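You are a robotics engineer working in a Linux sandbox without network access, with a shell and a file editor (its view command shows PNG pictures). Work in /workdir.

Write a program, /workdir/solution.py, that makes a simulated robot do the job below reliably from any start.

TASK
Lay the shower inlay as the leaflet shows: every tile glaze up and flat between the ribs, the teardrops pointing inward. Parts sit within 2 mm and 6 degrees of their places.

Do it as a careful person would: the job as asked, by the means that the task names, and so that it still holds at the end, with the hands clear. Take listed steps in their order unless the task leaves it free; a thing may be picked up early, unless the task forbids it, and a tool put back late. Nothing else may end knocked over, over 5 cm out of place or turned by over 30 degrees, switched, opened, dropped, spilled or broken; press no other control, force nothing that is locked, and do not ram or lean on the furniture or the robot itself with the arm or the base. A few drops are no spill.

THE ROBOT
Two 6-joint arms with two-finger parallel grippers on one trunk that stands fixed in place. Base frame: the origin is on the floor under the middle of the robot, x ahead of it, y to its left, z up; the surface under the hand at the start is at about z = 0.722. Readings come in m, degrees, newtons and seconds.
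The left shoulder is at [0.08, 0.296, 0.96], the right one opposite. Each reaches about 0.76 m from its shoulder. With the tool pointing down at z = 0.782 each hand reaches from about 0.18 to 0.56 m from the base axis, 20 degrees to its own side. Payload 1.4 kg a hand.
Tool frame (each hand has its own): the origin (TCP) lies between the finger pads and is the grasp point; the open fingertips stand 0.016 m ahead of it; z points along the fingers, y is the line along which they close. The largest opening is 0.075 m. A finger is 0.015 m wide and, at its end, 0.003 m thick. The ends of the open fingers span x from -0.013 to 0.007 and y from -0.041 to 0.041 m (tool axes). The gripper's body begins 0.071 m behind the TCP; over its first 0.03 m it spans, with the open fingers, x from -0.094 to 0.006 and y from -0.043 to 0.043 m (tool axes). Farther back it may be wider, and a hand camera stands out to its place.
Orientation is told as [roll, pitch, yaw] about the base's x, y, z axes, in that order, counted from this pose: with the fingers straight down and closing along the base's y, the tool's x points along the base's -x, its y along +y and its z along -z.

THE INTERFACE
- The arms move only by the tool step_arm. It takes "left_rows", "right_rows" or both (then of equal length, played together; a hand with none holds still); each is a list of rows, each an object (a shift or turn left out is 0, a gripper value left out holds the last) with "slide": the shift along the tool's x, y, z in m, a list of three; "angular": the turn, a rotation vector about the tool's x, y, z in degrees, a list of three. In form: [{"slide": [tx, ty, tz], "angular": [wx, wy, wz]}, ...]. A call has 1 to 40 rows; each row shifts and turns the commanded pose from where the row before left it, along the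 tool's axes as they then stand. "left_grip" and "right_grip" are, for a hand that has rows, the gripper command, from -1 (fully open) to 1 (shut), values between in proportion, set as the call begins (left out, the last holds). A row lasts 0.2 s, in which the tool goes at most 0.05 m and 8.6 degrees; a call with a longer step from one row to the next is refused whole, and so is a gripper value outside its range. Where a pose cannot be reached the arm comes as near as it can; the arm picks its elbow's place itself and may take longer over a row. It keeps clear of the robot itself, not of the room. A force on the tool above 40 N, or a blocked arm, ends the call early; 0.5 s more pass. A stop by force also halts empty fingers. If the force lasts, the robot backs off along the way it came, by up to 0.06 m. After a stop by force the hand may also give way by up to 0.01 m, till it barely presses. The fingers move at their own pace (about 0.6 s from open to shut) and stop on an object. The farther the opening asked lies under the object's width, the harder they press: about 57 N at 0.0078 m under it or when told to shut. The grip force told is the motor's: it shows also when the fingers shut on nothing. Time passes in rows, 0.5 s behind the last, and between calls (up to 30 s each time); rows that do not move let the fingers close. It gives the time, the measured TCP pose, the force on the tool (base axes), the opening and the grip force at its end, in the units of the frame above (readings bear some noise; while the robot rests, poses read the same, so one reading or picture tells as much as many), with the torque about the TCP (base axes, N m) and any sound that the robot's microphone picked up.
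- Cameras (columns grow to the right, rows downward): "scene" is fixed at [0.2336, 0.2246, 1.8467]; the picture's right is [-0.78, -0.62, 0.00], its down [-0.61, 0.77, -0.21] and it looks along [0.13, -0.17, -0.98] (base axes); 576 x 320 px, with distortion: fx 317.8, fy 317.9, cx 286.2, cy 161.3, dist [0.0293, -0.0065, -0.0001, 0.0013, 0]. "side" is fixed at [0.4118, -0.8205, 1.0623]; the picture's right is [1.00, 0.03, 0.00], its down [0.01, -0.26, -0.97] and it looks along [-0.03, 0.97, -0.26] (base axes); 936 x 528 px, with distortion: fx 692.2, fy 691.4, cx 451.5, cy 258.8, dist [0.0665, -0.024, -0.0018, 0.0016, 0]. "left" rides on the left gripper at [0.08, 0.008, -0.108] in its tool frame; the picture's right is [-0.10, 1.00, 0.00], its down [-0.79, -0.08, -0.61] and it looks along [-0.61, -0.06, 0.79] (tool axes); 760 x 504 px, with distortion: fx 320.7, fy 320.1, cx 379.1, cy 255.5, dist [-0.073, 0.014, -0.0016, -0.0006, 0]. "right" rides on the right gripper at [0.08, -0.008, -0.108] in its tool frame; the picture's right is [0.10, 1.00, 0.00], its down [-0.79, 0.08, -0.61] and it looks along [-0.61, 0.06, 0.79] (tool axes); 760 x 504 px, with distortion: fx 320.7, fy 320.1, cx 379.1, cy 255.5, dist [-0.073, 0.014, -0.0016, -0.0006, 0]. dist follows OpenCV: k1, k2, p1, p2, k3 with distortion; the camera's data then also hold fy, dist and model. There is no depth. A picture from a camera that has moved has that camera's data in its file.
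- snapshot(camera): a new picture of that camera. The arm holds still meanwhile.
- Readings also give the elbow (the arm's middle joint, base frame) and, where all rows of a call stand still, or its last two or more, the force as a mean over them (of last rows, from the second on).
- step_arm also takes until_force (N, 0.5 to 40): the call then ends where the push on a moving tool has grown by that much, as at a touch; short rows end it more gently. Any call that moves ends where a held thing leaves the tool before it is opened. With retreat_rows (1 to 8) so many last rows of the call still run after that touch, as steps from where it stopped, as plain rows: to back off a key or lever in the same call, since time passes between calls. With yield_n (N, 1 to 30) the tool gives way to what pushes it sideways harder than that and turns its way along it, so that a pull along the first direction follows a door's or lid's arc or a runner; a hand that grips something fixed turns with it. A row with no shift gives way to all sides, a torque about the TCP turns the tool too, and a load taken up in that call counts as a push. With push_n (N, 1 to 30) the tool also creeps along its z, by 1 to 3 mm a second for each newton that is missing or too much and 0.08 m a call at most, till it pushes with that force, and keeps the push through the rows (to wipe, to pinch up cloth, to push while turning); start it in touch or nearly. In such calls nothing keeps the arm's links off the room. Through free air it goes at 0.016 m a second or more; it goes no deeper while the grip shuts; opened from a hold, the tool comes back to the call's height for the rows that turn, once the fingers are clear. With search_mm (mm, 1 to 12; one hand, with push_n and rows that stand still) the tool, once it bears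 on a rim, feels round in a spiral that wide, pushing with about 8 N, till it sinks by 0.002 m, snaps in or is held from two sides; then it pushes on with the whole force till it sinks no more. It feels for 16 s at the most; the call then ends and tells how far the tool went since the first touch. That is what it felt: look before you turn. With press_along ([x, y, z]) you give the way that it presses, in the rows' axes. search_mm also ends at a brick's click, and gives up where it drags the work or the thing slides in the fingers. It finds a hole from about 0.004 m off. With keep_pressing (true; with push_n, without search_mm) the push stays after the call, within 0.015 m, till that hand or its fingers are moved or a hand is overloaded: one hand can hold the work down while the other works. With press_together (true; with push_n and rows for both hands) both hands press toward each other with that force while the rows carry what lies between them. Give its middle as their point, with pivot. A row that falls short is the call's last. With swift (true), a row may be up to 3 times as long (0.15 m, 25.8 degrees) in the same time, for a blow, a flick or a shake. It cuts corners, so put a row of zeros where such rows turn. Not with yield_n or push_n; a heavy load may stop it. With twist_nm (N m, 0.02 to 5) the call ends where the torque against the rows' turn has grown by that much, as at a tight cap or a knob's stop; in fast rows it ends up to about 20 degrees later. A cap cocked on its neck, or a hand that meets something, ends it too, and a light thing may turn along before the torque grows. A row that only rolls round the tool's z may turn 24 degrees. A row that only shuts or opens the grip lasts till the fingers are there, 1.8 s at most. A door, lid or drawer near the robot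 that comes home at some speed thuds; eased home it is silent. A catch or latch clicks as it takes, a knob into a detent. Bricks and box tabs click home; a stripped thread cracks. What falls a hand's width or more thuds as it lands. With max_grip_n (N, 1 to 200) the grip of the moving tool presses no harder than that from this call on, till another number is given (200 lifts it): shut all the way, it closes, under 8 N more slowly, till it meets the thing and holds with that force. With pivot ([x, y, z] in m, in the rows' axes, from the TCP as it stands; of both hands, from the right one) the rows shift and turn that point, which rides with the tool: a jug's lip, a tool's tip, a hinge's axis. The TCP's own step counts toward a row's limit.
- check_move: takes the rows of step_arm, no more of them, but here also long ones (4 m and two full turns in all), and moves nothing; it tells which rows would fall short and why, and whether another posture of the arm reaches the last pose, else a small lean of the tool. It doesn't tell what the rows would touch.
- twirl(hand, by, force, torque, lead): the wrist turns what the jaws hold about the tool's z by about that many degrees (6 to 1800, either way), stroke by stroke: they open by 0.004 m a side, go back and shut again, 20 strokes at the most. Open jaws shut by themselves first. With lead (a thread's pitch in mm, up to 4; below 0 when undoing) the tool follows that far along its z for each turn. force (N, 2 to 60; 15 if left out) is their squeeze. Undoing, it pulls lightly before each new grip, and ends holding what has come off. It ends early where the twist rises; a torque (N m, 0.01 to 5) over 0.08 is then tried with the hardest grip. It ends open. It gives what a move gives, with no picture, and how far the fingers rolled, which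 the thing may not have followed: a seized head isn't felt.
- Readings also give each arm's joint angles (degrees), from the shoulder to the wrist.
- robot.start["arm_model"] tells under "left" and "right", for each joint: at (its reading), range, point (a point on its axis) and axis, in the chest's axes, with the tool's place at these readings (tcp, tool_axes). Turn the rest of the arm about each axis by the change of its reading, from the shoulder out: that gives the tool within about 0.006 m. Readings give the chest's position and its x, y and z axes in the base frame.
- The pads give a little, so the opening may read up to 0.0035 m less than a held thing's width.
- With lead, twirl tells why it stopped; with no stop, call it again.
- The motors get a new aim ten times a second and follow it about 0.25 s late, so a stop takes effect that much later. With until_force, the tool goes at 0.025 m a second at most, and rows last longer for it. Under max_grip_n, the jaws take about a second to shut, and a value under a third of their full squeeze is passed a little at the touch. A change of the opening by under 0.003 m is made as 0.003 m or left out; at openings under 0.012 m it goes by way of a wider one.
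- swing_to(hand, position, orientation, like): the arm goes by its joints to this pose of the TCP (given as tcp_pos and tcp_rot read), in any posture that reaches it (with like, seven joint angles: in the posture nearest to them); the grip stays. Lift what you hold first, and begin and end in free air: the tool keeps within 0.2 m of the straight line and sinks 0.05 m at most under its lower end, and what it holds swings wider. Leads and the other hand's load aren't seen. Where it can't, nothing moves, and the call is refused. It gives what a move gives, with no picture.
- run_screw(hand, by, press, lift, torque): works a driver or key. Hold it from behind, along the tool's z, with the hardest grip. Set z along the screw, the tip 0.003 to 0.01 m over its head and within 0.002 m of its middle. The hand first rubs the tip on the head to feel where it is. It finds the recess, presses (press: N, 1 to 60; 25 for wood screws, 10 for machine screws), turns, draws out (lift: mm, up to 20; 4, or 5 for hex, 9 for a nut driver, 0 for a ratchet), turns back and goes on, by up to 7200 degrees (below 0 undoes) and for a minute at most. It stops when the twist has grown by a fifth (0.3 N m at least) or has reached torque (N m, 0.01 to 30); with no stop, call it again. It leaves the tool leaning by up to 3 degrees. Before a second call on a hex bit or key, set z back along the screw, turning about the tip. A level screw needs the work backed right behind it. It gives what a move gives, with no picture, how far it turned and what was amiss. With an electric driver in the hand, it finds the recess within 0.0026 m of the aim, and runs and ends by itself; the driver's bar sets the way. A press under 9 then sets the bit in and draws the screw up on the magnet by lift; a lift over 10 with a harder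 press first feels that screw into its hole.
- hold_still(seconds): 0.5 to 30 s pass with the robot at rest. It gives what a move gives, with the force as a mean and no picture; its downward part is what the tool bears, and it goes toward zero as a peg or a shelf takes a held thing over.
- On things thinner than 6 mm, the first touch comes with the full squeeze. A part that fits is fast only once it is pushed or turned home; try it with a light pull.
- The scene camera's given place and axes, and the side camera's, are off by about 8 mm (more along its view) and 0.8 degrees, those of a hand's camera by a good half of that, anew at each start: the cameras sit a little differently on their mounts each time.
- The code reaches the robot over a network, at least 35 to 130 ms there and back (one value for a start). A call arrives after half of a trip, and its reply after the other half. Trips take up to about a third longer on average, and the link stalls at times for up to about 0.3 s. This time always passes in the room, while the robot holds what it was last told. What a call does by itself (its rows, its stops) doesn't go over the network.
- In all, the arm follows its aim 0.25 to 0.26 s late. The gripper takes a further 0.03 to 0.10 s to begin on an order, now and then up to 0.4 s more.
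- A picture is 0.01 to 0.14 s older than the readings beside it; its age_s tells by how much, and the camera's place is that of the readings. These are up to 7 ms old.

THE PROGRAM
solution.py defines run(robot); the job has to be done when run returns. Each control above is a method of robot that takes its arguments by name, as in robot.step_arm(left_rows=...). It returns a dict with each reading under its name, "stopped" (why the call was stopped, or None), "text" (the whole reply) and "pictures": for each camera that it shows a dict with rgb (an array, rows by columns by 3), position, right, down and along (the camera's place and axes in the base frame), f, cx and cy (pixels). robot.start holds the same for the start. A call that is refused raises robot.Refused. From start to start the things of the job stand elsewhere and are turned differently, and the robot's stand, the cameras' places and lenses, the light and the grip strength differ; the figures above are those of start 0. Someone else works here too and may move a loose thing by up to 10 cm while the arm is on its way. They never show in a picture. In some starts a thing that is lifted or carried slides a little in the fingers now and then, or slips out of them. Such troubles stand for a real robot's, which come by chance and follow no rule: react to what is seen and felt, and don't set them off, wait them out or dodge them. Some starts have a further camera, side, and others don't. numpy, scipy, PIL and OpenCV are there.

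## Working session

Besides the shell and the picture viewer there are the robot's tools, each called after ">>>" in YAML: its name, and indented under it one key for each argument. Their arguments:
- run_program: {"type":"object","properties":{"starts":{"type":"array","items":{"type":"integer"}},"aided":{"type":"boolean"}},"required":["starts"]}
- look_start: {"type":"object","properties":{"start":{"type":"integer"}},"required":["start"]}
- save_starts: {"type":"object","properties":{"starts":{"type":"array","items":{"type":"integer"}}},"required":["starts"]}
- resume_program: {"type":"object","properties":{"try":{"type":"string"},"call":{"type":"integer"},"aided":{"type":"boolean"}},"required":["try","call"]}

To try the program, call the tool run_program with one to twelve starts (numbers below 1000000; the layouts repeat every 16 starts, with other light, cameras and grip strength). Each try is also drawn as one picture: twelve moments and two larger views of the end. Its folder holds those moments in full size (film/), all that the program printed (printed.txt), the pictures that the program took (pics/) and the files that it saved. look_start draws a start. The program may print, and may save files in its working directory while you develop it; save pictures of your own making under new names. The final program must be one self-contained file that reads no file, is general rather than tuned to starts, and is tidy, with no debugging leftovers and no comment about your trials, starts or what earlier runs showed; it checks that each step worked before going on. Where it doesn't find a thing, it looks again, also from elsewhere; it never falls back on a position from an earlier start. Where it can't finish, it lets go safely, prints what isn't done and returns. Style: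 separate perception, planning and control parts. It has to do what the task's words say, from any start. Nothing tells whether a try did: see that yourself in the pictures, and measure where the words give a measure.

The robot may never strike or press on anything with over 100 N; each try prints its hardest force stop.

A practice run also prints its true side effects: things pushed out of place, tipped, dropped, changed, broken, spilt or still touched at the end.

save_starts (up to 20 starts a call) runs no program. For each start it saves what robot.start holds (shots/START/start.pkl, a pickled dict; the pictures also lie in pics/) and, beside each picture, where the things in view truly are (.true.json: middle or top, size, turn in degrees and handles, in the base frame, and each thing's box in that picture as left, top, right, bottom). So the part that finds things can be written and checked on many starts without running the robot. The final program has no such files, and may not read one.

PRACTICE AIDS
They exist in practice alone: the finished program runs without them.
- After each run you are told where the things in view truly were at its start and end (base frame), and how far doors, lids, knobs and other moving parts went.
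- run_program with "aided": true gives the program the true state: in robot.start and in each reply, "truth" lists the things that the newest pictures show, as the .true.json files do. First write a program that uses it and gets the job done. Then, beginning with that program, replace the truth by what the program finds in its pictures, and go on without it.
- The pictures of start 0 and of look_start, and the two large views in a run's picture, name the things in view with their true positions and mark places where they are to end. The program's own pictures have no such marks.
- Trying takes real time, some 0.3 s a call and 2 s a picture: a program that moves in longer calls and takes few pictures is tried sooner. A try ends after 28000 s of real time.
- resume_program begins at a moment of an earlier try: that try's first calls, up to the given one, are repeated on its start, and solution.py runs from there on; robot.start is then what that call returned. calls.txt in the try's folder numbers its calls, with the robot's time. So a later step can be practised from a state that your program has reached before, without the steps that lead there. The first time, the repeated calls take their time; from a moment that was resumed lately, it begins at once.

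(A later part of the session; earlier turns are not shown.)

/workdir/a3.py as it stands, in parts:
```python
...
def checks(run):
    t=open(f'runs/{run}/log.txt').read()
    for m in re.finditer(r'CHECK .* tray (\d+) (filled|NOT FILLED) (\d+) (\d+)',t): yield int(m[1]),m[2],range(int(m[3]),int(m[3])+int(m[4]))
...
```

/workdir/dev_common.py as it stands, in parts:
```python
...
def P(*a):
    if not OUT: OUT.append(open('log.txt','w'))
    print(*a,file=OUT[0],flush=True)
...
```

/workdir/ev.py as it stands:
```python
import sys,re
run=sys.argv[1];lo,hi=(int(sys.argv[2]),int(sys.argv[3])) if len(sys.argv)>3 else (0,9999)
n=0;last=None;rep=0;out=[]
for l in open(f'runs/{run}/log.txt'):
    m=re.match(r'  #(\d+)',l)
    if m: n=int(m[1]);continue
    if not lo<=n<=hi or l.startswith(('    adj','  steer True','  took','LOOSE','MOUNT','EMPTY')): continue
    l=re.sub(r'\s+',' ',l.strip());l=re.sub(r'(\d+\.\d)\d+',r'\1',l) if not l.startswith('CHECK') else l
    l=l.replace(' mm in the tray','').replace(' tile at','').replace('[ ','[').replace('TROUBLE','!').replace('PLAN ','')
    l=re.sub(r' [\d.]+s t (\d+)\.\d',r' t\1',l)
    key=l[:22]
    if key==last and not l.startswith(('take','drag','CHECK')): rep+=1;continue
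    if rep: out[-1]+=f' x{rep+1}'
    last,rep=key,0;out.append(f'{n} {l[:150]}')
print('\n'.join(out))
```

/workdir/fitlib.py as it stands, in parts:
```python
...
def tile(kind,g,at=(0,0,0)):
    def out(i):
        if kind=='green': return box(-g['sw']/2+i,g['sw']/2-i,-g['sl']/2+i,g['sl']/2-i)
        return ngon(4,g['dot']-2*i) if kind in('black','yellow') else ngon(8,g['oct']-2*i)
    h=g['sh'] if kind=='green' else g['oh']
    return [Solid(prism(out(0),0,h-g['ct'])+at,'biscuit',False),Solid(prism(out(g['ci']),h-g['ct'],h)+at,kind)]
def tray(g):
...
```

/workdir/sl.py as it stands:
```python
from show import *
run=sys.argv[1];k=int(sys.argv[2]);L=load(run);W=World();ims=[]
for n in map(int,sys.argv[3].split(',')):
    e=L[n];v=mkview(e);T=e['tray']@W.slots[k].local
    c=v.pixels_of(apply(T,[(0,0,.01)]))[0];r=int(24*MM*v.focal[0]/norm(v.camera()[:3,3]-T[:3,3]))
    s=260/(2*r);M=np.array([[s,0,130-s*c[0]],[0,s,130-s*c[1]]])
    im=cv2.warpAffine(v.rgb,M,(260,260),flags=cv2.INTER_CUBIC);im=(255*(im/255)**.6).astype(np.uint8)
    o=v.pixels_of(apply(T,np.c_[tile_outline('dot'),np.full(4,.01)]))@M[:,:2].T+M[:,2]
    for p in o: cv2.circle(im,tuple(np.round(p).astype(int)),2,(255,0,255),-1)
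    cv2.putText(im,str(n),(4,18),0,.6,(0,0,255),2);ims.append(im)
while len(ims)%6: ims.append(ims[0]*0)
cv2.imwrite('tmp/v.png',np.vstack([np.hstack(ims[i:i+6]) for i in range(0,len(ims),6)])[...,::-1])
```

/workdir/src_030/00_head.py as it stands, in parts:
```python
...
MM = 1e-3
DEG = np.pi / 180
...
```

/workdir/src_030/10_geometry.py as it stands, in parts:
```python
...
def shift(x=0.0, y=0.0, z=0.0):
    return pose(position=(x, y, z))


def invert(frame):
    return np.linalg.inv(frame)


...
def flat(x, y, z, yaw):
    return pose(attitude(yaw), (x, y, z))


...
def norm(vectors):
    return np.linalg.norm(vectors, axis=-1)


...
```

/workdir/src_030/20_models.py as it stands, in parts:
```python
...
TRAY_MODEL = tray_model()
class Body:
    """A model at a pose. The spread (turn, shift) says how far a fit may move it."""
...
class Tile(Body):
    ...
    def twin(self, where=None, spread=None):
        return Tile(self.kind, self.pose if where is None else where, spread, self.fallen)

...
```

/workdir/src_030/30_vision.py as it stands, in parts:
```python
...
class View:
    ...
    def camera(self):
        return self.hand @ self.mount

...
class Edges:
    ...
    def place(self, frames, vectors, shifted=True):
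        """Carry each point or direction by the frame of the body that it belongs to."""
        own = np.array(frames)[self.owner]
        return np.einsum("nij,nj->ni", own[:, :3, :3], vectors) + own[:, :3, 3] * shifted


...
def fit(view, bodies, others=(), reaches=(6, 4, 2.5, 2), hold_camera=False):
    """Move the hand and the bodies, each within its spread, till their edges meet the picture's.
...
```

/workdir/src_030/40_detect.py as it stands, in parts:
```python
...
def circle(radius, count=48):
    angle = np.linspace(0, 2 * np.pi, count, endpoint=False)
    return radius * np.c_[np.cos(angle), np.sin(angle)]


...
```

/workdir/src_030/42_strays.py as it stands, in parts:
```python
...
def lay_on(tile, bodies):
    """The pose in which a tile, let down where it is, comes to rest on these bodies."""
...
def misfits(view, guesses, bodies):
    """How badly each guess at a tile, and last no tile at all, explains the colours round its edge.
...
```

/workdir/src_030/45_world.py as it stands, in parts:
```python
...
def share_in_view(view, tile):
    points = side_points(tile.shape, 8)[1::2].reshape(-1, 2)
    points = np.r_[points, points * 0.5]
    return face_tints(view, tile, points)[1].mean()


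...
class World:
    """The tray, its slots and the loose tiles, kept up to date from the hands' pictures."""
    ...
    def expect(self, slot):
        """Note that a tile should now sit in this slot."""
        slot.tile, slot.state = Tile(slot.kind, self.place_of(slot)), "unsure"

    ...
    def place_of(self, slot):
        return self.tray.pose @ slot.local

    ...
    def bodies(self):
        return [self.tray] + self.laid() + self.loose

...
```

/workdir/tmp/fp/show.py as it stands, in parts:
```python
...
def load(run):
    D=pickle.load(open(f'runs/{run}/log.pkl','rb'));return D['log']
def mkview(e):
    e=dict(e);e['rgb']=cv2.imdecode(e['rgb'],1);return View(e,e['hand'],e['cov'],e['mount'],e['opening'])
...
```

View /workdir/tmp/v.png

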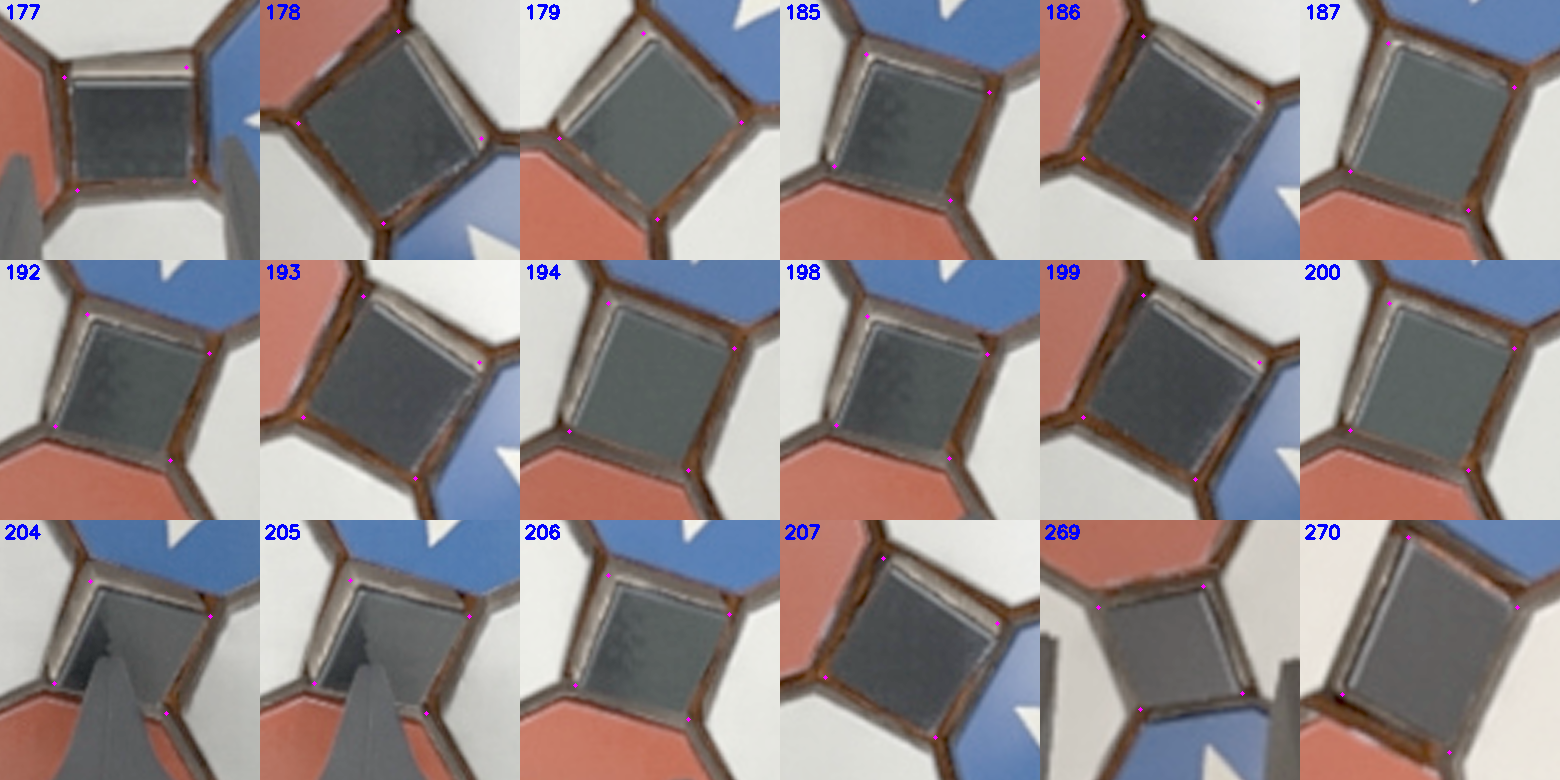

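```bash
cd /workdir && python ev.py 030_start120 200 275 | cut -c1-170; grep -h 'CHECK' runs/02[4-9]_*/log.txt runs/030_*/log.txt | grep -c 'black\|yellow'; for f in runs/02[4-9]_*/log.txt runs/030_*/log.txt; do if grep -q 'perched' $f; then echo $f; grep 'CHECK' $f | grep -A1 'perched' | sed 's/ tile at//; s/ mm in the tray//' | cut -c1-120; fi; done
```

```text
200 CHECK black (-28, 57) 16 NOT FILLED 198 3 perched -0.08/0.67 -0.24/1.37 -0.20/1.84 [0.63 0.61 0.96] [1.04 -1.97 -3.48] [-2.2 0. 2.1] [0. -11.66 -0. ]
200 drag black left 0.4 [478.4 126.0 736.5 ] [43.1 -11.6 0. ] spot [-4.1 0. 10. ] att [-22.8 -0. 0. ] way [3. 2.8] black (-28, 57) t823
208 CHECK black (-28, 57) 16 filled 206 3 seated +0.02/0.56 +0.02/1.09 +0.14/1.60 [0.79 0.71 0.84] [1.82 -1.97 -2.99]
208 take yellow left 0.5 [431.9 500.3 722. ] [-1.6 -0. 0. ] grasp [-0. -10. 0.] [-5.6 0. 5. ] 33.8 yellow (-28, 0) t850
216 CHECK yellow (-28, 0) 19 filled 215 2 seated +0.14/1.22 +0.22/2.28 [1. 1.] [-0.52 -0.33]
216 take yellow left 1.0 [561.0 475.5 722. ] [-15.4 -0. 0. ] grasp [90. 10. 0.] [-0. -2.5 5. ] 33.8 yellow (28, 0) t879
233 CHECK yellow (28, 0) 18 filled 233 1 seated +0.28/1.36 [1.] [-0.12]
233 take black right 1.1 [527.0 -289.8 722. ] [-11.4 -0. 0. ] grasp [90. -5. 0.] [-0. -5. 5.] 33.8 black (-28, -57) t707
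240 CHECK black (-28, -57) 17 filled 240 1 seated +0.19/0.65 [0.8] [-0.45]
241 take black left 1.8 [347.5 -205.0 722. ] [32.4 -0. 0. ] grasp [-90. 20. 0.] [0. 1.3 5. ] 33.8 black (28, 57) t924
256 CHECK black (28, 57) 14 filled 255 2 seated -0.03/0.79 +0.24/1.21 [0.74 0.72] [0.07 0.64]
256 take black right 2.3 [604.9 -284.8 722. ] [-0.2 -0. 0. ] grasp [-0. 25. 0.] [-0.8 0. 5. ] 33.8 black (28, -57) t960
268 CHECK black (28, -57) 15 filled 267 2 seated -0.05/0.89 +0.23/1.59 [0.76 0.69] [-1.09 -0.69]
270 INSPECT []
270 END cpu 72 looks 271
245
runs/028_start50/log.txt
CHECK black (-28, 57) 16 NOT FILLED 236 3 perched  -0.06/0.77 -0.05/1.46 -0.03/2.11 [0.73 0.73 0.68] [ 1.01 -0.32  0.87]
CHECK black (-28, 57) 16 filled 242 2 seated  +0.08/0.51 +0.28/1.06 [0.75 0.98] [0.95 0.41]
runs/028_start52/log.txt
CHECK black (-28, 57) 16 NOT FILLED 219 3 perched  -0.20/1.02 -0.03/1.87 -0.09/2.83 [0.84 0.92 0.81] [ 0.74  0.5  -0.85]
CHECK black (-28, 57) 16 filled 225 2 seated  +0.02/0.59 +0.16/1.35 [0.85 0.93] [ 0.72 -0.11]
runs/028_start54/log.txt
CHECK blue (57, 86) 10 NOT FILLED 210 3 perched  -0.88/0.95 -1.19/1.88 -1.89/3.83 [0.97 0.99 0.99] [0.13 0.9  0.2 ] [-1.
CHECK blue (57, 86) 10 filled 217 1 seated  +0.49/1.50 [0.98] [-0.11]
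runs/028_start59/log.txt
CHECK yellow (28, 0) 18 NOT FILLED 241 3 perched  -0.68/2.02 -0.83/3.01 -1.22/4.71 [0.7 0.8 1. ] [-0.17 -3.   -2.45] [ 0
CHECK yellow (28, 0) 18 NOT FILLED 247 3 perched  -0.39/1.51 -0.43/1.88 -0.50/2.80 [1. 1. 1.] [ 0.79 -0.75  0.07] [ 0.  
CHECK yellow (28, 0) 18 NOT FILLED 253 3 perched  -0.45/1.60 -0.55/2.16 -0.67/3.18 [1. 1. 1.] [ 0.65 -0.36  0.37] [ 0.  
CHECK yellow (28, 0) 18 filled 260 1 seated  +0.37/1.19 [1.] [-0.11]
runs/029_start62/log.txt
CHECK black (28, -57) 15 NOT FILLED 236 3 perched  -0.11/0.53 -0.30/1.13 -0.30/1.33 [0.62 1.   0.99] [-0.22 -0.03  0.88]
CHECK black (28, -57) 15 NOT FILLED 243 3 perched  -0.15/0.78 -0.25/1.37 -0.35/1.76 [0.71 0.76 0.88] [-0.76  0.3  -0.11]
CHECK black (28, -57) 15 filled 250 2 seated  +0.06/0.92 +0.27/1.74 [0.67 0.84] [-0.12 -0.6 ]
runs/029_start63/log.txt
CHECK black (28, 57) 14 NOT FILLED 294 3 perched  -0.21/0.72 -0.56/1.49 -0.99/2.38 [0.4  0.87 0.7 ] [2.12 2.88 1.42] [4.
CHECK black (28, 57) 14 NOT FILLED 303 3 perched  -0.33/0.63 -0.48/1.85 -0.64/2.56 [0.3  0.69 0.59] [ 2.35 -0.56 -1.31] 
CHECK black (28, 57) 14 filled 309 2 seated  +0.06/0.53 +0.47/1.14 [0.7 1. ] [-0.21  0.31]
runs/030_start116/log.txt
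CHECK black (-28, 57) 16 NOT FILLED 226 3 perched  -0.23/0.74 -0.40/1.44 -0.75/2.48 [0.9  0.78 0.72] [ 0.02 -0.06 -0.27]
CHECK black (-28, 57) 16 filled 232 2 seated  +0.06/0.64 +0.48/1.40 [0.78 0.91] [ 2.19 -0.26]
runs/030_start120/log.txt
CHECK black (-28, 57) 16 NOT FILLED 177 3 perched  -0.14/0.55 -0.40/1.42 -0.39/1.76 [0.9  0.57 0.83] [-3.56  2.   -4.25]
CHECK black (-28, 57) 16 NOT FILLED 185 3 perched  -0.14/0.69 -0.37/1.41 -0.34/1.89 [0.73 0.91 0.68] [-3.2  -3.18 -4.73]
CHECK black (-28, 57) 16 NOT FILLED 192 3 perched  -0.05/0.66 -0.24/1.31 -0.21/1.75 [0.62 0.98 0.56] [ 0.73 -3.1  -5.25]
CHECK black (-28, 57) 16 NOT FILLED 198 3 perched  -0.08/0.67 -0.24/1.37 -0.20/1.84 [0.63 0.61 0.96] [ 1.04 -1.97 -3.48]
CHECK black (-28, 57) 16 filled 206 3 seated  +0.02/0.56 +0.02/1.09 +0.14/1.60 [0.79 0.71 0.84] [ 1.82 -1.97 -2.99]
```

```bash
cd /workdir && python sl.py 030_start120 16 200,207,208,212,215,216,221,226,230,233,240,247,252,255,256,267,268,270; awk '/#216 /,/#234 /' runs/030_start120/log.txt | cut -c1-170
```

```text
  #216 l sure11 s3 d[-0.    0.05 -0.19 -0.96 -1.54  0.03] z64.2 e73
CHECK yellow tile at (-28, 0) mm in the tray 19 filled 215 2 seated  +0.14/1.22 +0.22/2.28 [1. 1.] [-0.52 -0.33]
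PLAN take yellow left 1.09 [561.03 475.57 722.  ] [-15.47  -0.     0.  ] grasp [90. 10.  0.] [-0.  -2.5  5. ] 33.8 yellow tile at (28, 0) mm in the tray 0.1s t 879.8
  #217 l sure10 s0 d[-0.04 -0.03  0.02 -0.15 -0.69 -0.05] z51.7 e34 loose 4 missing 
  #218 l sure10 s0 d[-0.07 -0.04  0.07  0.06 -0.74  0.09] z18.5 e37
    adjust [ -0.4    0.18   0.48  -0.46   1.57 -13.45] lag [ 0.08 -1.38  0.59] F [-0.1 -0.6 -0.2]
  #219 l sure10 s0 d[-0.01 -0.05 -0.03 -0.07 -0.67 -0.07] z3.3 e36
    adjust [-0.15 -0.22 -0.09  0.18  0.16  1.17] lag [-1.26 -1.71 -1.07] F [ 0.6 -0.2 -0.6]
  #220 l sure10 s0 d[-0.1  -0.01  0.   -0.12 -0.8  -0.23] z2.7 e37
    adjust [ 0.1  -0.15 -0.24  1.15  0.54  1.64] lag [-0.85 -1.61 -1.42] F [ 2.8  1.1 -0.5]
  #221 l sure10 s0 d[ 0.   -0.08  0.01 -0.11 -0.83 -0.19] z3.8 e37
  took 19.8 17.7 grip [ 0.53  0.   -6.01] [-90.     0.   -10.14]
  #222 l sure11 s1 d[-0.01  0.04  0.01 -0.2   0.23  0.37] z41.3 e37 load 1.00/30 g[ 1.36  0.05 -5.38][-90.04  -0.03  -7.59] w19.8
    adjust [-2.01  1.88 -0.05  0.18  1.16 -9.3 ] lag [ 0.37 -1.75 -2.01] F [-2.   0.8  0.9]
  #223 l sure11 s4 d[ 0.01  0.03 -0.28 -1.28 -1.76  0.13] z31.6 e35 load 0.99/27 g[ 1.36  0.05 -5.38][-90.04  -0.03  -7.59] w19.8
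    adjust [0.   0.   0.1  0.2  1.38 0.  ] lag [-0.43 -1.2  -3.4 ] F [ 1.2 -1.2 -0.3]
  #224 l sure11 s2 d[ 0.05  0.01 -0.04 -0.93 -0.96 -0.46] z29.6 e35 load 0.97/27 g[ 1.36  0.05 -5.38][-90.04  -0.03  -7.59] w19.8
  steer True z 14.0 err [-0.56 -0.92 -1.92] [-0.12 -0.5   0.16]
    adjust [ 0.    0.    0.08  0.74  0.15 -5.07] lag [-0.04 -0.94 -1.84] F [-2.6  0.6  0.8]
  #225 l sure11 s1 d[-0.05  0.01 -0.   -0.45 -0.42  0.3 ] z26.7 e34 load 1.00/27 g[ 1.36  0.05 -5.38][-90.04  -0.03  -7.59] w19.8
    adjust [ 0.   -0.    0.08 -0.19 -0.29 -2.27] lag [-0.45 -0.85 -2.67] F [ 1.  -1.   0.8]
  #226 l sure11 s1 d[-0.05  0.01  0.02 -0.34 -0.03 -0.33] z23.2 e35 load 0.97/27 g[ 1.36  0.05 -5.38][-90.04  -0.03  -7.59] w19.8
    adjust [-0.    0.    0.08  0.16 -0.47 -0.  ] lag [ 0.33 -1.11 -1.97] F [-1.9  0.6  0.5]
  #227 l sure11 s1 d[-0.01 -0.02  0.   -0.2  -0.12 -0.01] z24.1 e35 load 0.97/27 g[ 1.36  0.05 -5.38][-90.04  -0.03  -7.59] w19.7
    adjust [-0.    0.    0.08 -0.75 -0.06  0.  ] lag [ 1.17 -1.05 -1.97] F [-2.6  1.2 -0.2]
  #228 l sure11 s0 d[-0.   -0.05 -0.01 -0.47 -0.53 -0.06] z24.1 e35 load 0.80/27 g[ 1.36  0.05 -5.38][-90.04  -0.03  -7.59] w19.7
    adjust [-0.   -0.    0.07 -0.75 -0.06  0.  ] lag [ 0.22 -0.88 -3.87] F [ 2.5 -2.1  0.3]
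  #229 l sure11 s2 d[-0.03  0.08 -0.02 -0.6  -0.02 -0.58] z21.8 e36 load 0.88/27 g[ 1.36  0.05 -5.38][-90.04  -0.03  -7.59] w19.7
    adjust [ 0.   -0.   -0.23  0.51 -0.52  2.4 ] lag [ 0.72 -1.28 -1.97] F [-0.7  0.5 -0.5]
  #230 l sure11 s3 d[-0.01 -0.05  0.09  0.01  0.16  0.03] z26.2 e35 load 0.99/27 g[ 1.36  0.05 -5.38][-90.04  -0.03  -7.59] w19.7
    adjust [-0.    0.   -0.24 -0.57 -0.04  0.  ] lag [-0.76 -0.58 -3.47] F [ 0.5 -0.6 -0.6]
  #231 l sure11 s1 d[-0.04  0.05 -0.01 -0.4  -0.32 -0.61] z24.4 e35 load 0.97/27 g[ 1.36  0.05 -5.38][-90.04  -0.03  -7.59] w19.7
    adjust [ 0.   -0.   -0.03  0.83 -0.72  0.  ] lag [ 0.28 -0.6  -2.17] F [-2.2  0.8 -0.5]
  #232 l sure11 s1 d[-0.05 -0.09  0.01 -0.   -0.43  0.24] z26.3 e35 load 0.97/27 g[ 1.36  0.05 -5.38][-90.04  -0.03  -7.59] w19.7
  steer True z 6.7 err [0.41 0.66 1.97] [ 0.03 -0.12  0.31]
  #233 l sure11 s1 d[ 0.04 -0.08 -0.07 -0.8  -0.15  0.14] z57.8 e29
CHECK yellow tile at (28, 0) mm in the tray 18 filled 233 1 seated  +0.28/1.36 [1.] [-0.12]
PLAN take black right 1.15 [ 527.03 -289.87  722.  ] [-11.46  -0.     0.  ] grasp [90. -5.  0.] [-0. -5.  5.] 33.8 black tile at (-28, -57) mm in the tray 0.1s t 707.9
  #234 r sure10 s0 d[-0.06 -0.13 -0.03  0.73 -0.64 -0.04] z49.0 e49 loose 2 missing {'black'}
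```

View /workdir/tmp/v.png

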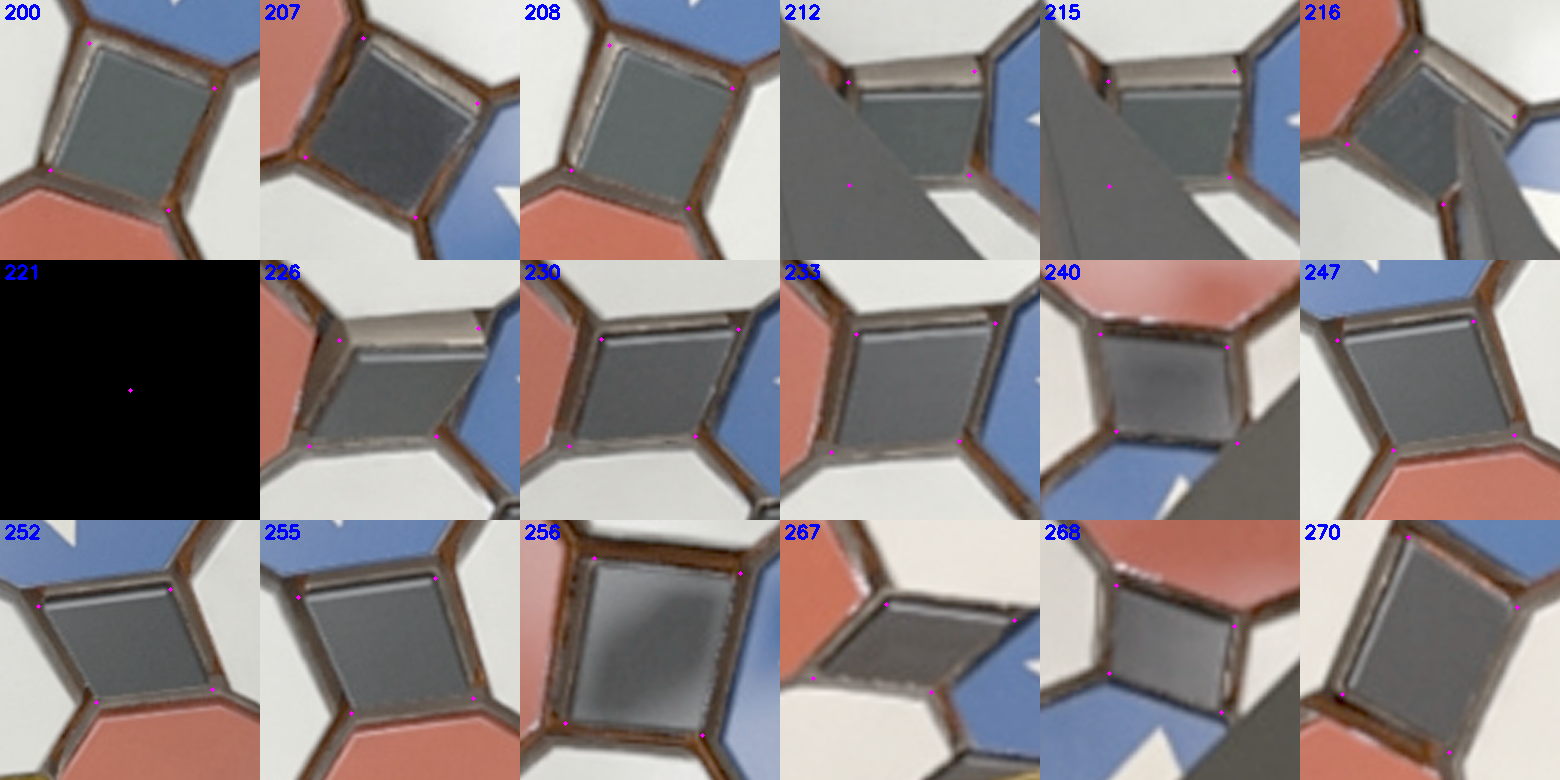

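```bash
cd /workdir && cat > st_perch.py <<'E'
from show import *
import re,glob
R=[]
def hyps(kind,place,bodies):
    H=[];N=[]
    def add(name,ch,lay):
        for c in ch:
            t=Tile(kind,place@c);H.append(t.twin(lay_on(t,bodies)) if lay else t);N.append(name)
    near=lambda m,k:[shift(*w) for w in circle(m*MM,k)]+[flat(0,0,0,s*m/10.4) for s in (-1,1)]
    add('s0',[np.eye(4)]+near(.5,4),0)
    add('s1',[shift(*w) for w in circle(.7*MM,8)[1::2]],0)
    add('m22',near(2.2,8),1);add('m45',near(4.5,8),1)
    add('m12',near(1.2,8),1)
    add('m12t',[shift(*w)@flat(0,0,0,s*3*DEG) for w in circle(1.2*MM,4) for s in (-1,1)],1)
    return H,N
for run in sorted(glob.glob('runs/02[89]_*')+glob.glob('runs/030_*'))[int(sys.argv[1])::2]:
    run=run[5:];L=load(run);txt=open(f'runs/{run}/log.txt').read()
    ontray={int(m[1]) for m in re.finditer(r'#(\d+) . sure11',txt)}
    first={};checks={}
    for m in re.finditer(r'CHECK .*? tray (\d+) (filled|NOT FILLED) (\d+) (\d) (\w+)',txt):
        k=int(m[1])
        if k>=14 and m[5]!='empty':
            first.setdefault(k,int(m[3]))
            for j in range(int(m[4])): checks[k,int(m[3])+j]=m[5]
    cache={}
    for n in range(min(first.values()),len(L)):
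        if n not in ontray: continue
        e=L[n];v=mkview(e);W=World();W.tray=Body(TRAY_MODEL,e['tray'])
        for i,(s,f) in enumerate(zip(W.slots,e['filled'])):
            if f or first.get(i,9999)<=n: W.expect(s);s.state='seated'
        marks=[Body(TRAY_MODEL,W.tray.pose)]+[s.tile.twin(spread=W.LAID) for s in W.slots if s.tile and share_in_view(v,s.tile)>0]
        extra=[Tile(e['load'][0],e['load'][1])] if e['load'] else []
        done=False
        for k,n0 in first.items():
            s=W.slots[k];P=W.place_of(s)
            if n<n0 or share_in_view(v,s.tile)<.75: continue
            d=v.camera()[:3,3]-P[:3,3]
            if norm(d)>.3: continue
            if not done: fit(v,marks,extra,reaches=(3,2),hold_camera=True);done=True
            B=[b for b in marks+extra if norm((b.pose-P)[:2,3])>8*MM]
            if k not in cache:
                H,N=hyps(s.kind,P,[b for b in W.bodies() if norm((b.pose-P)[:2,3])>8*MM]);cache[k]=[invert(P)@h.pose for h in H]
            H=[Tile(s.kind,P@T) for T in cache[k]]
            loc=d@P[:3,:3]
            R.append(dict(run=run,n=n,k=k,kind=s.kind,check=checks.get((k,n)),load=bool(extra),dist=norm(d),slant=np.arccos(d[2]/norm(d))/DEG,az=np.arctan2(loc[1],loc[0])/DEG,m=misfits(v,H,B)))
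pickle.dump((R,N),open(f'tmp/perch{sys.argv[1]}.pkl','wb'))
E
export OMP_NUM_THREADS=1; time (python st_perch.py 0 & python st_perch.py 1; wait)
```

```text
real	2m45.283s
user	5m7.214s
sys	0m0.864s
```

```bash
cd /workdir && cat > an_perch.py <<'E'
import pickle,numpy as np,collections
np.set_printoptions(precision=2,suppress=True,linewidth=200)
R,N=pickle.load(open('tmp/perch0.pkl','rb'));R+=pickle.load(open('tmp/perch1.pkl','rb'))[0];N=np.array(N+['none'])
PER={('028_start50',16):(236,238),('028_start52',16):(219,221),('028_start59',18):(241,259),('029_start62',15):(236,249),('029_start63',14):(294,308),('030_start116',16):(226,231),('030_start120',16):(177,226)}
for r in R:
    a,b=PER.get((r['run'],r['k']),(0,0));r['per']=a<=r['n']<=b
def lead(m,S,M): return m[np.isin(N,M)].min()-m[np.isin(N,S)].min()
SETS=[(['s0'],['m22','m45']),(['s0'],['m22','m45','m12']),(['s0','s1'],['m22','m45','m12','m12t'])]
if __name__=='__main__':
  print(len(R))
  for S,M in SETS:
    print(S,M)
    for kind in ('black','yellow'):
      for lo,hi in ((0,15),(15,25),(25,35),(35,45),(45,55),(55,90)):
        a=[lead(r['m'],S,M) for r in R if r['kind']==kind and lo<=r['slant']<hi and not r['per']]
        b=[lead(r['m'],S,M) for r in R if r['kind']==kind and lo<=r['slant']<hi and r['per']]
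        print(' ',kind,lo,len(a),np.percentile(a,[1,5,25,50,75]),'| per',len(b),np.percentile(b,[0,50,90,100]) if b else '')
E
python an_perch.py
```

```text
4364
['s0'] ['m22', 'm45']
  black 0 320 [-0.02  0.01  0.07  0.13  0.2 ] | per 14 [-0.31 -0.03  0.    0.12]
  black 15 495 [-0.07 -0.04  0.02  0.07  0.13] | per 20 [-0.37 -0.07  0.02  0.06]
  black 25 484 [-0.11 -0.06 -0.    0.04  0.1 ] | per 8 [-0.45 -0.17 -0.   -0.  ]
  black 35 370 [-0.15 -0.08  0.01  0.06  0.11] | per 18 [-0.64 -0.3  -0.11 -0.06]
  black 45 343 [-0.17 -0.14 -0.03  0.04  0.1 ] | per 7 [-0.22 -0.16 -0.15 -0.15]
  black 55 542 [-0.18 -0.13 -0.02  0.04  0.13] | per 1 [-0.24 -0.24 -0.24 -0.24]
  yellow 0 243 [-0.03  0.    0.07  0.13  0.19] | per 3 [-0.15 -0.14 -0.11 -0.1 ]
  yellow 15 345 [-0.01  0.04  0.1   0.16  0.21] | per 3 [-0.38 -0.12 -0.12 -0.12]
  yellow 25 275 [-0.01  0.08  0.19  0.26  0.35] | per 5 [-0.45 -0.39 -0.27 -0.23]
  yellow 35 278 [0.14 0.23 0.41 0.52 0.59] | per 7 [-0.28 -0.15 -0.13 -0.11]
  yellow 45 342 [0.31 0.4  0.6  0.7  0.78] | per 1 [-0.68 -0.68 -0.68 -0.68]
  yellow 55 240 [0.28 0.4  0.68 0.78 0.85] | per 0 
['s0'] ['m22', 'm45', 'm12']
  black 0 320 [-0.08 -0.03  0.02  0.06  0.13] | per 14 [-0.31 -0.04  0.    0.04]
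  black 15 495 [-0.09 -0.05  0.01  0.05  0.1 ] | per 20 [-0.37 -0.07  0.01  0.02]
  black 25 484 [-0.16 -0.08 -0.01  0.04  0.09] | per 8 [-0.45 -0.17 -0.   -0.  ]
  black 35 370 [-0.17 -0.09  0.    0.05  0.11] | per 18 [-0.64 -0.3  -0.12 -0.06]
  black 45 343 [-0.22 -0.18 -0.05  0.03  0.08] | per 7 [-0.22 -0.16 -0.15 -0.15]
  black 55 542 [-0.24 -0.16 -0.03  0.03  0.1 ] | per 1 [-0.24 -0.24 -0.24 -0.24]
  yellow 0 243 [-0.05 -0.03  0.01  0.05  0.09] | per 3 [-0.15 -0.14 -0.11 -0.1 ]
  yellow 15 345 [-0.02  0.01  0.06  0.11  0.18] | per 3 [-0.38 -0.12 -0.12 -0.12]
  yellow 25 275 [-0.02  0.06  0.18  0.24  0.32] | per 5 [-0.45 -0.39 -0.27 -0.23]
  yellow 35 278 [0.13 0.22 0.41 0.51 0.59] | per 7 [-0.28 -0.15 -0.13 -0.11]
  yellow 45 342 [0.27 0.39 0.59 0.69 0.76] | per 1 [-0.68 -0.68 -0.68 -0.68]
  yellow 55 240 [0.28 0.37 0.65 0.76 0.83] | per 0 
['s0', 's1'] ['m22', 'm45', 'm12', 'm12t']
  black 0 320 [-0.06 -0.02  0.02  0.06  0.13] | per 14 [-0.28 -0.07  0.03  0.05]
  black 15 495 [-0.08 -0.04  0.01  0.06  0.11] | per 20 [-0.33 -0.06  0.02  0.02]
  black 25 484 [-0.12 -0.06  0.    0.04  0.1 ] | per 8 [-0.41 -0.15  0.02  0.02]
  black 35 370 [-0.13 -0.07  0.02  0.06  0.12] | per 18 [-0.62 -0.3  -0.11 -0.06]
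  black 45 343 [-0.18 -0.14 -0.03  0.04  0.09] | per 7 [-0.22 -0.21 -0.15 -0.14]
  black 55 542 [-0.2  -0.13 -0.02  0.04  0.12] | per 1 [-0.2 -0.2 -0.2 -0.2]
  yellow 0 243 [-0.05 -0.02  0.01  0.06  0.1 ] | per 3 [-0.07 -0.06 -0.01  0.01]
  yellow 15 345 [-0.02  0.02  0.07  0.11  0.18] | per 3 [-0.32 -0.05 -0.02 -0.02]
  yellow 25 275 [0.   0.06 0.18 0.25 0.32] | per 5 [-0.33 -0.29 -0.21 -0.19]
  yellow 35 278 [0.13 0.23 0.42 0.53 0.61] | per 7 [-0.22 -0.13 -0.11 -0.11]
  yellow 45 342 [0.28 0.39 0.6  0.69 0.77] | per 1 [-0.68 -0.68 -0.68 -0.68]
  yellow 55 240 [0.28 0.37 0.66 0.76 0.84] | per 0 
```

```bash
cd /workdir && cat > an_perch2.py <<'E'
from an_perch import *
import itertools
G=collections.defaultdict(list)
for r in R:
    if r['kind']=='black' and not r['per']: G[r['run'],r['k']].append(r)
w=lambda a:abs((a+180)%360-180)
for S,M in SETS[:1]+SETS[2:]:
  print(S,M)
  for lo,hi in ((10,25),(25,35),(35,50),(50,65)):
    for name,f in (('90',lambda a,b:70<w(a-b)<120),('opp diag',lambda a,b:w(a-b)>145 and abs(a%90-45)<25 and abs(b%90-45)<25),('opp face',lambda a,b:w(a-b)>145 and abs(a%90-45)>25)):
        out=[]
        for g in G.values():
            g=[r for r in g if lo<=r['slant']<hi]
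            x=[lead(a['m']+b['m'],S,M) for a,b in itertools.combinations(g,2) if f(a['az'],b['az'])]
            out+=x[::max(1,len(x)//4)]
        if out: print(' ',lo,name,len(out),np.percentile(out,[0,5,25,50,75]))
print('single view: worst margin against misses that raise a side facing the camera')
dirs=np.r_[np.arange(8)*45]
for lo,hi in ((0,15),(15,25),(25,35),(35,45),(45,55),(55,70)):
    out=[]
    for g in G.values():
        for r in g:
            if lo<=r['slant']<hi:
                m=r['m'];s=m[N=='s0'].min();row=[]
                for name in('m12','m22','m45'):
                    x=m[N==name][:8]-s;d=w(dirs-r['az'])
                    row+=[x[d<50].min(),x[(d>=50)&(d<130)].min(),x[d>=130].min()]
                out.append(row)
    print(lo,len(out),'med',np.median(out,axis=0),'p5',np.percentile(out,5,axis=0))
for r in R:
    if r['per'] and r['run']=='030_start120':
        m=r['m'];s=m[N=='s0'].min();print(r['n'],round(r['slant']),round(r['az']),*[f'{k} {(m[N==k]-s).min():.2f}@{(m[N==k]).argmin()}' for k in ('m12','m12t','m22','m45')])
E
python an_perch2.py
```

```text
['s0'] ['m22', 'm45']
  10 90 195 [-0.04  0.04  0.16  0.24  0.33]
  10 opp diag 73 [0.11 0.19 0.25 0.32 0.39]
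  10 opp face 116 [-0.16  0.1   0.19  0.29  0.34]
  25 90 82 [-0.09  0.02  0.13  0.2   0.31]
  25 opp diag 20 [0.03 0.07 0.14 0.18 0.21]
  25 opp face 17 [-0.08  0.02  0.08  0.12  0.28]
  35 90 79 [-0.21 -0.01  0.11  0.19  0.29]
  35 opp diag 43 [-0.06  0.08  0.23  0.28  0.34]
  35 opp face 5 [0.04 0.05 0.1  0.35 0.37]
  50 90 15 [-0.15 -0.14 -0.03  0.07  0.09]
['s0', 's1'] ['m22', 'm45', 'm12', 'm12t']
  10 90 195 [-0.05  0.04  0.12  0.18  0.27]
  10 opp diag 73 [0.05 0.12 0.19 0.25 0.31]
  10 opp face 116 [-0.16  0.1   0.17  0.22  0.28]
  25 90 82 [-0.1   0.04  0.14  0.19  0.24]
  25 opp diag 20 [0.03 0.05 0.13 0.17 0.19]
  25 opp face 17 [-0.08  0.02  0.08  0.12  0.22]
  35 90 79 [-0.25 -0.08  0.06  0.14  0.22]
  35 opp diag 43 [-0.06  0.08  0.19  0.24  0.28]
  35 opp face 5 [0.04 0.06 0.13 0.37 0.37]
  50 90 15 [-0.2  -0.19  0.01  0.07  0.11]
single view: worst margin against misses that raise a side facing the camera
0 320 med [0.17 0.11 0.1  0.22 0.22 0.27 0.48 0.41 0.42] p5 [ 0.04 -0.02 -0.    0.05  0.03  0.02  0.22  0.12  0.08]
15 495 med [0.1  0.12 0.13 0.09 0.2  0.22 0.38 0.4  0.41] p5 [-0.02 -0.01  0.01 -0.03  0.03  0.05  0.19  0.19  0.22]
25 484 med [0.09 0.1  0.15 0.06 0.16 0.18 0.34 0.5  0.54] p5 [-0.04 -0.02  0.02 -0.05 -0.03 -0.03  0.15  0.25  0.26]
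35 370 med [0.1  0.13 0.21 0.07 0.19 0.32 0.42 0.62 0.67] p5 [-0.07 -0.04  0.04 -0.07 -0.01  0.08  0.21  0.28  0.34]
45 343 med [0.08 0.16 0.25 0.07 0.19 0.38 0.41 0.57 0.65] p5 [-0.18 -0.03  0.03 -0.14 -0.03  0.12  0.24  0.25  0.23]
55 532 med [0.06 0.22 0.46 0.08 0.26 0.51 0.35 0.44 0.59] p5 [-0.13 -0.04  0.07 -0.11 -0.04  0.04  0.14  0.16  0.15]
177 17 173 m12 -0.06@4 m12t -0.07@4 m22 -0.09@4 m45 -0.15@4
178 6 -131 m12 -0.02@4 m12t 0.01@4 m22 -0.14@4 m45 -0.25@4
179 14 135 m12 0.11@4 m12t 0.11@4 m22 0.00@4 m45 -0.00@4
180 23 112 m12 0.12@4 m12t 0.16@4 m22 0.00@4 m45 0.09@4
181 28 111 m12 0.09@4 m12t 0.09@4 m22 -0.01@4 m45 0.15@4
185 23 101 m12 0.08@4 m12t 0.13@4 m22 -0.10@4 m45 -0.03@4
186 7 -150 m12 0.07@4 m12t 0.06@4 m22 -0.13@4 m45 -0.31@4
187 14 113 m12 0.15@0 m12t 0.19@4 m22 -0.01@4 m45 0.04@4
188 23 113 m12 0.12@4 m12t 0.14@4 m22 -0.00@4 m45 0.10@4
189 28 112 m12 0.10@4 m12t 0.09@4 m22 -0.00@4 m45 0.12@4
192 23 101 m12 0.09@4 m12t 0.13@4 m22 -0.07@4 m45 0.06@4
193 7 -149 m12 0.06@4 m12t 0.05@4 m22 -0.12@4 m45 -0.30@4
194 15 113 m12 0.15@0 m12t 0.21@6 m22 -0.00@4 m45 0.02@4
195 23 114 m12 0.13@4 m12t 0.16@4 m22 0.01@4 m45 0.12@4
196 28 113 m12 0.10@4 m12t 0.09@4 m22 -0.00@4 m45 0.06@4
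198 23 101 m12 0.08@4 m12t 0.12@4 m22 -0.08@4 m45 0.06@4
199 6 -150 m12 0.07@4 m12t 0.08@4 m22 -0.11@4 m45 -0.28@4
200 15 113 m12 0.13@4 m12t 0.17@4 m22 0.01@4 m45 0.07@4
201 24 114 m12 0.09@4 m12t 0.09@4 m22 -0.01@4 m45 0.11@4
206 24 104 m12 -0.05@4 m12t -0.06@4 m22 0.02@4 m45 0.22@4
207 7 -150 m12 -0.04@4 m12t -0.09@4 m22 0.01@4 m45 0.00@4
208 15 113 m12 0.04@4 m12t 0.00@4 m22 0.12@4 m45 0.24@4
222 43 -145 m12 -0.36@5 m12t -0.37@4 m22 -0.36@4 m45 -0.28@4
223 43 -143 m12 -0.29@5 m12t -0.32@4 m22 -0.31@4 m45 -0.24@4
224 43 -143 m12 -0.30@5 m12t -0.35@4 m22 -0.33@4 m45 -0.26@4
225 43 -143 m12 -0.26@5 m12t -0.32@4 m22 -0.31@4 m45 -0.20@4
226 44 -143 m12 -0.28@5 m12t -0.31@4 m22 -0.29@4 m45 -0.13@4
```

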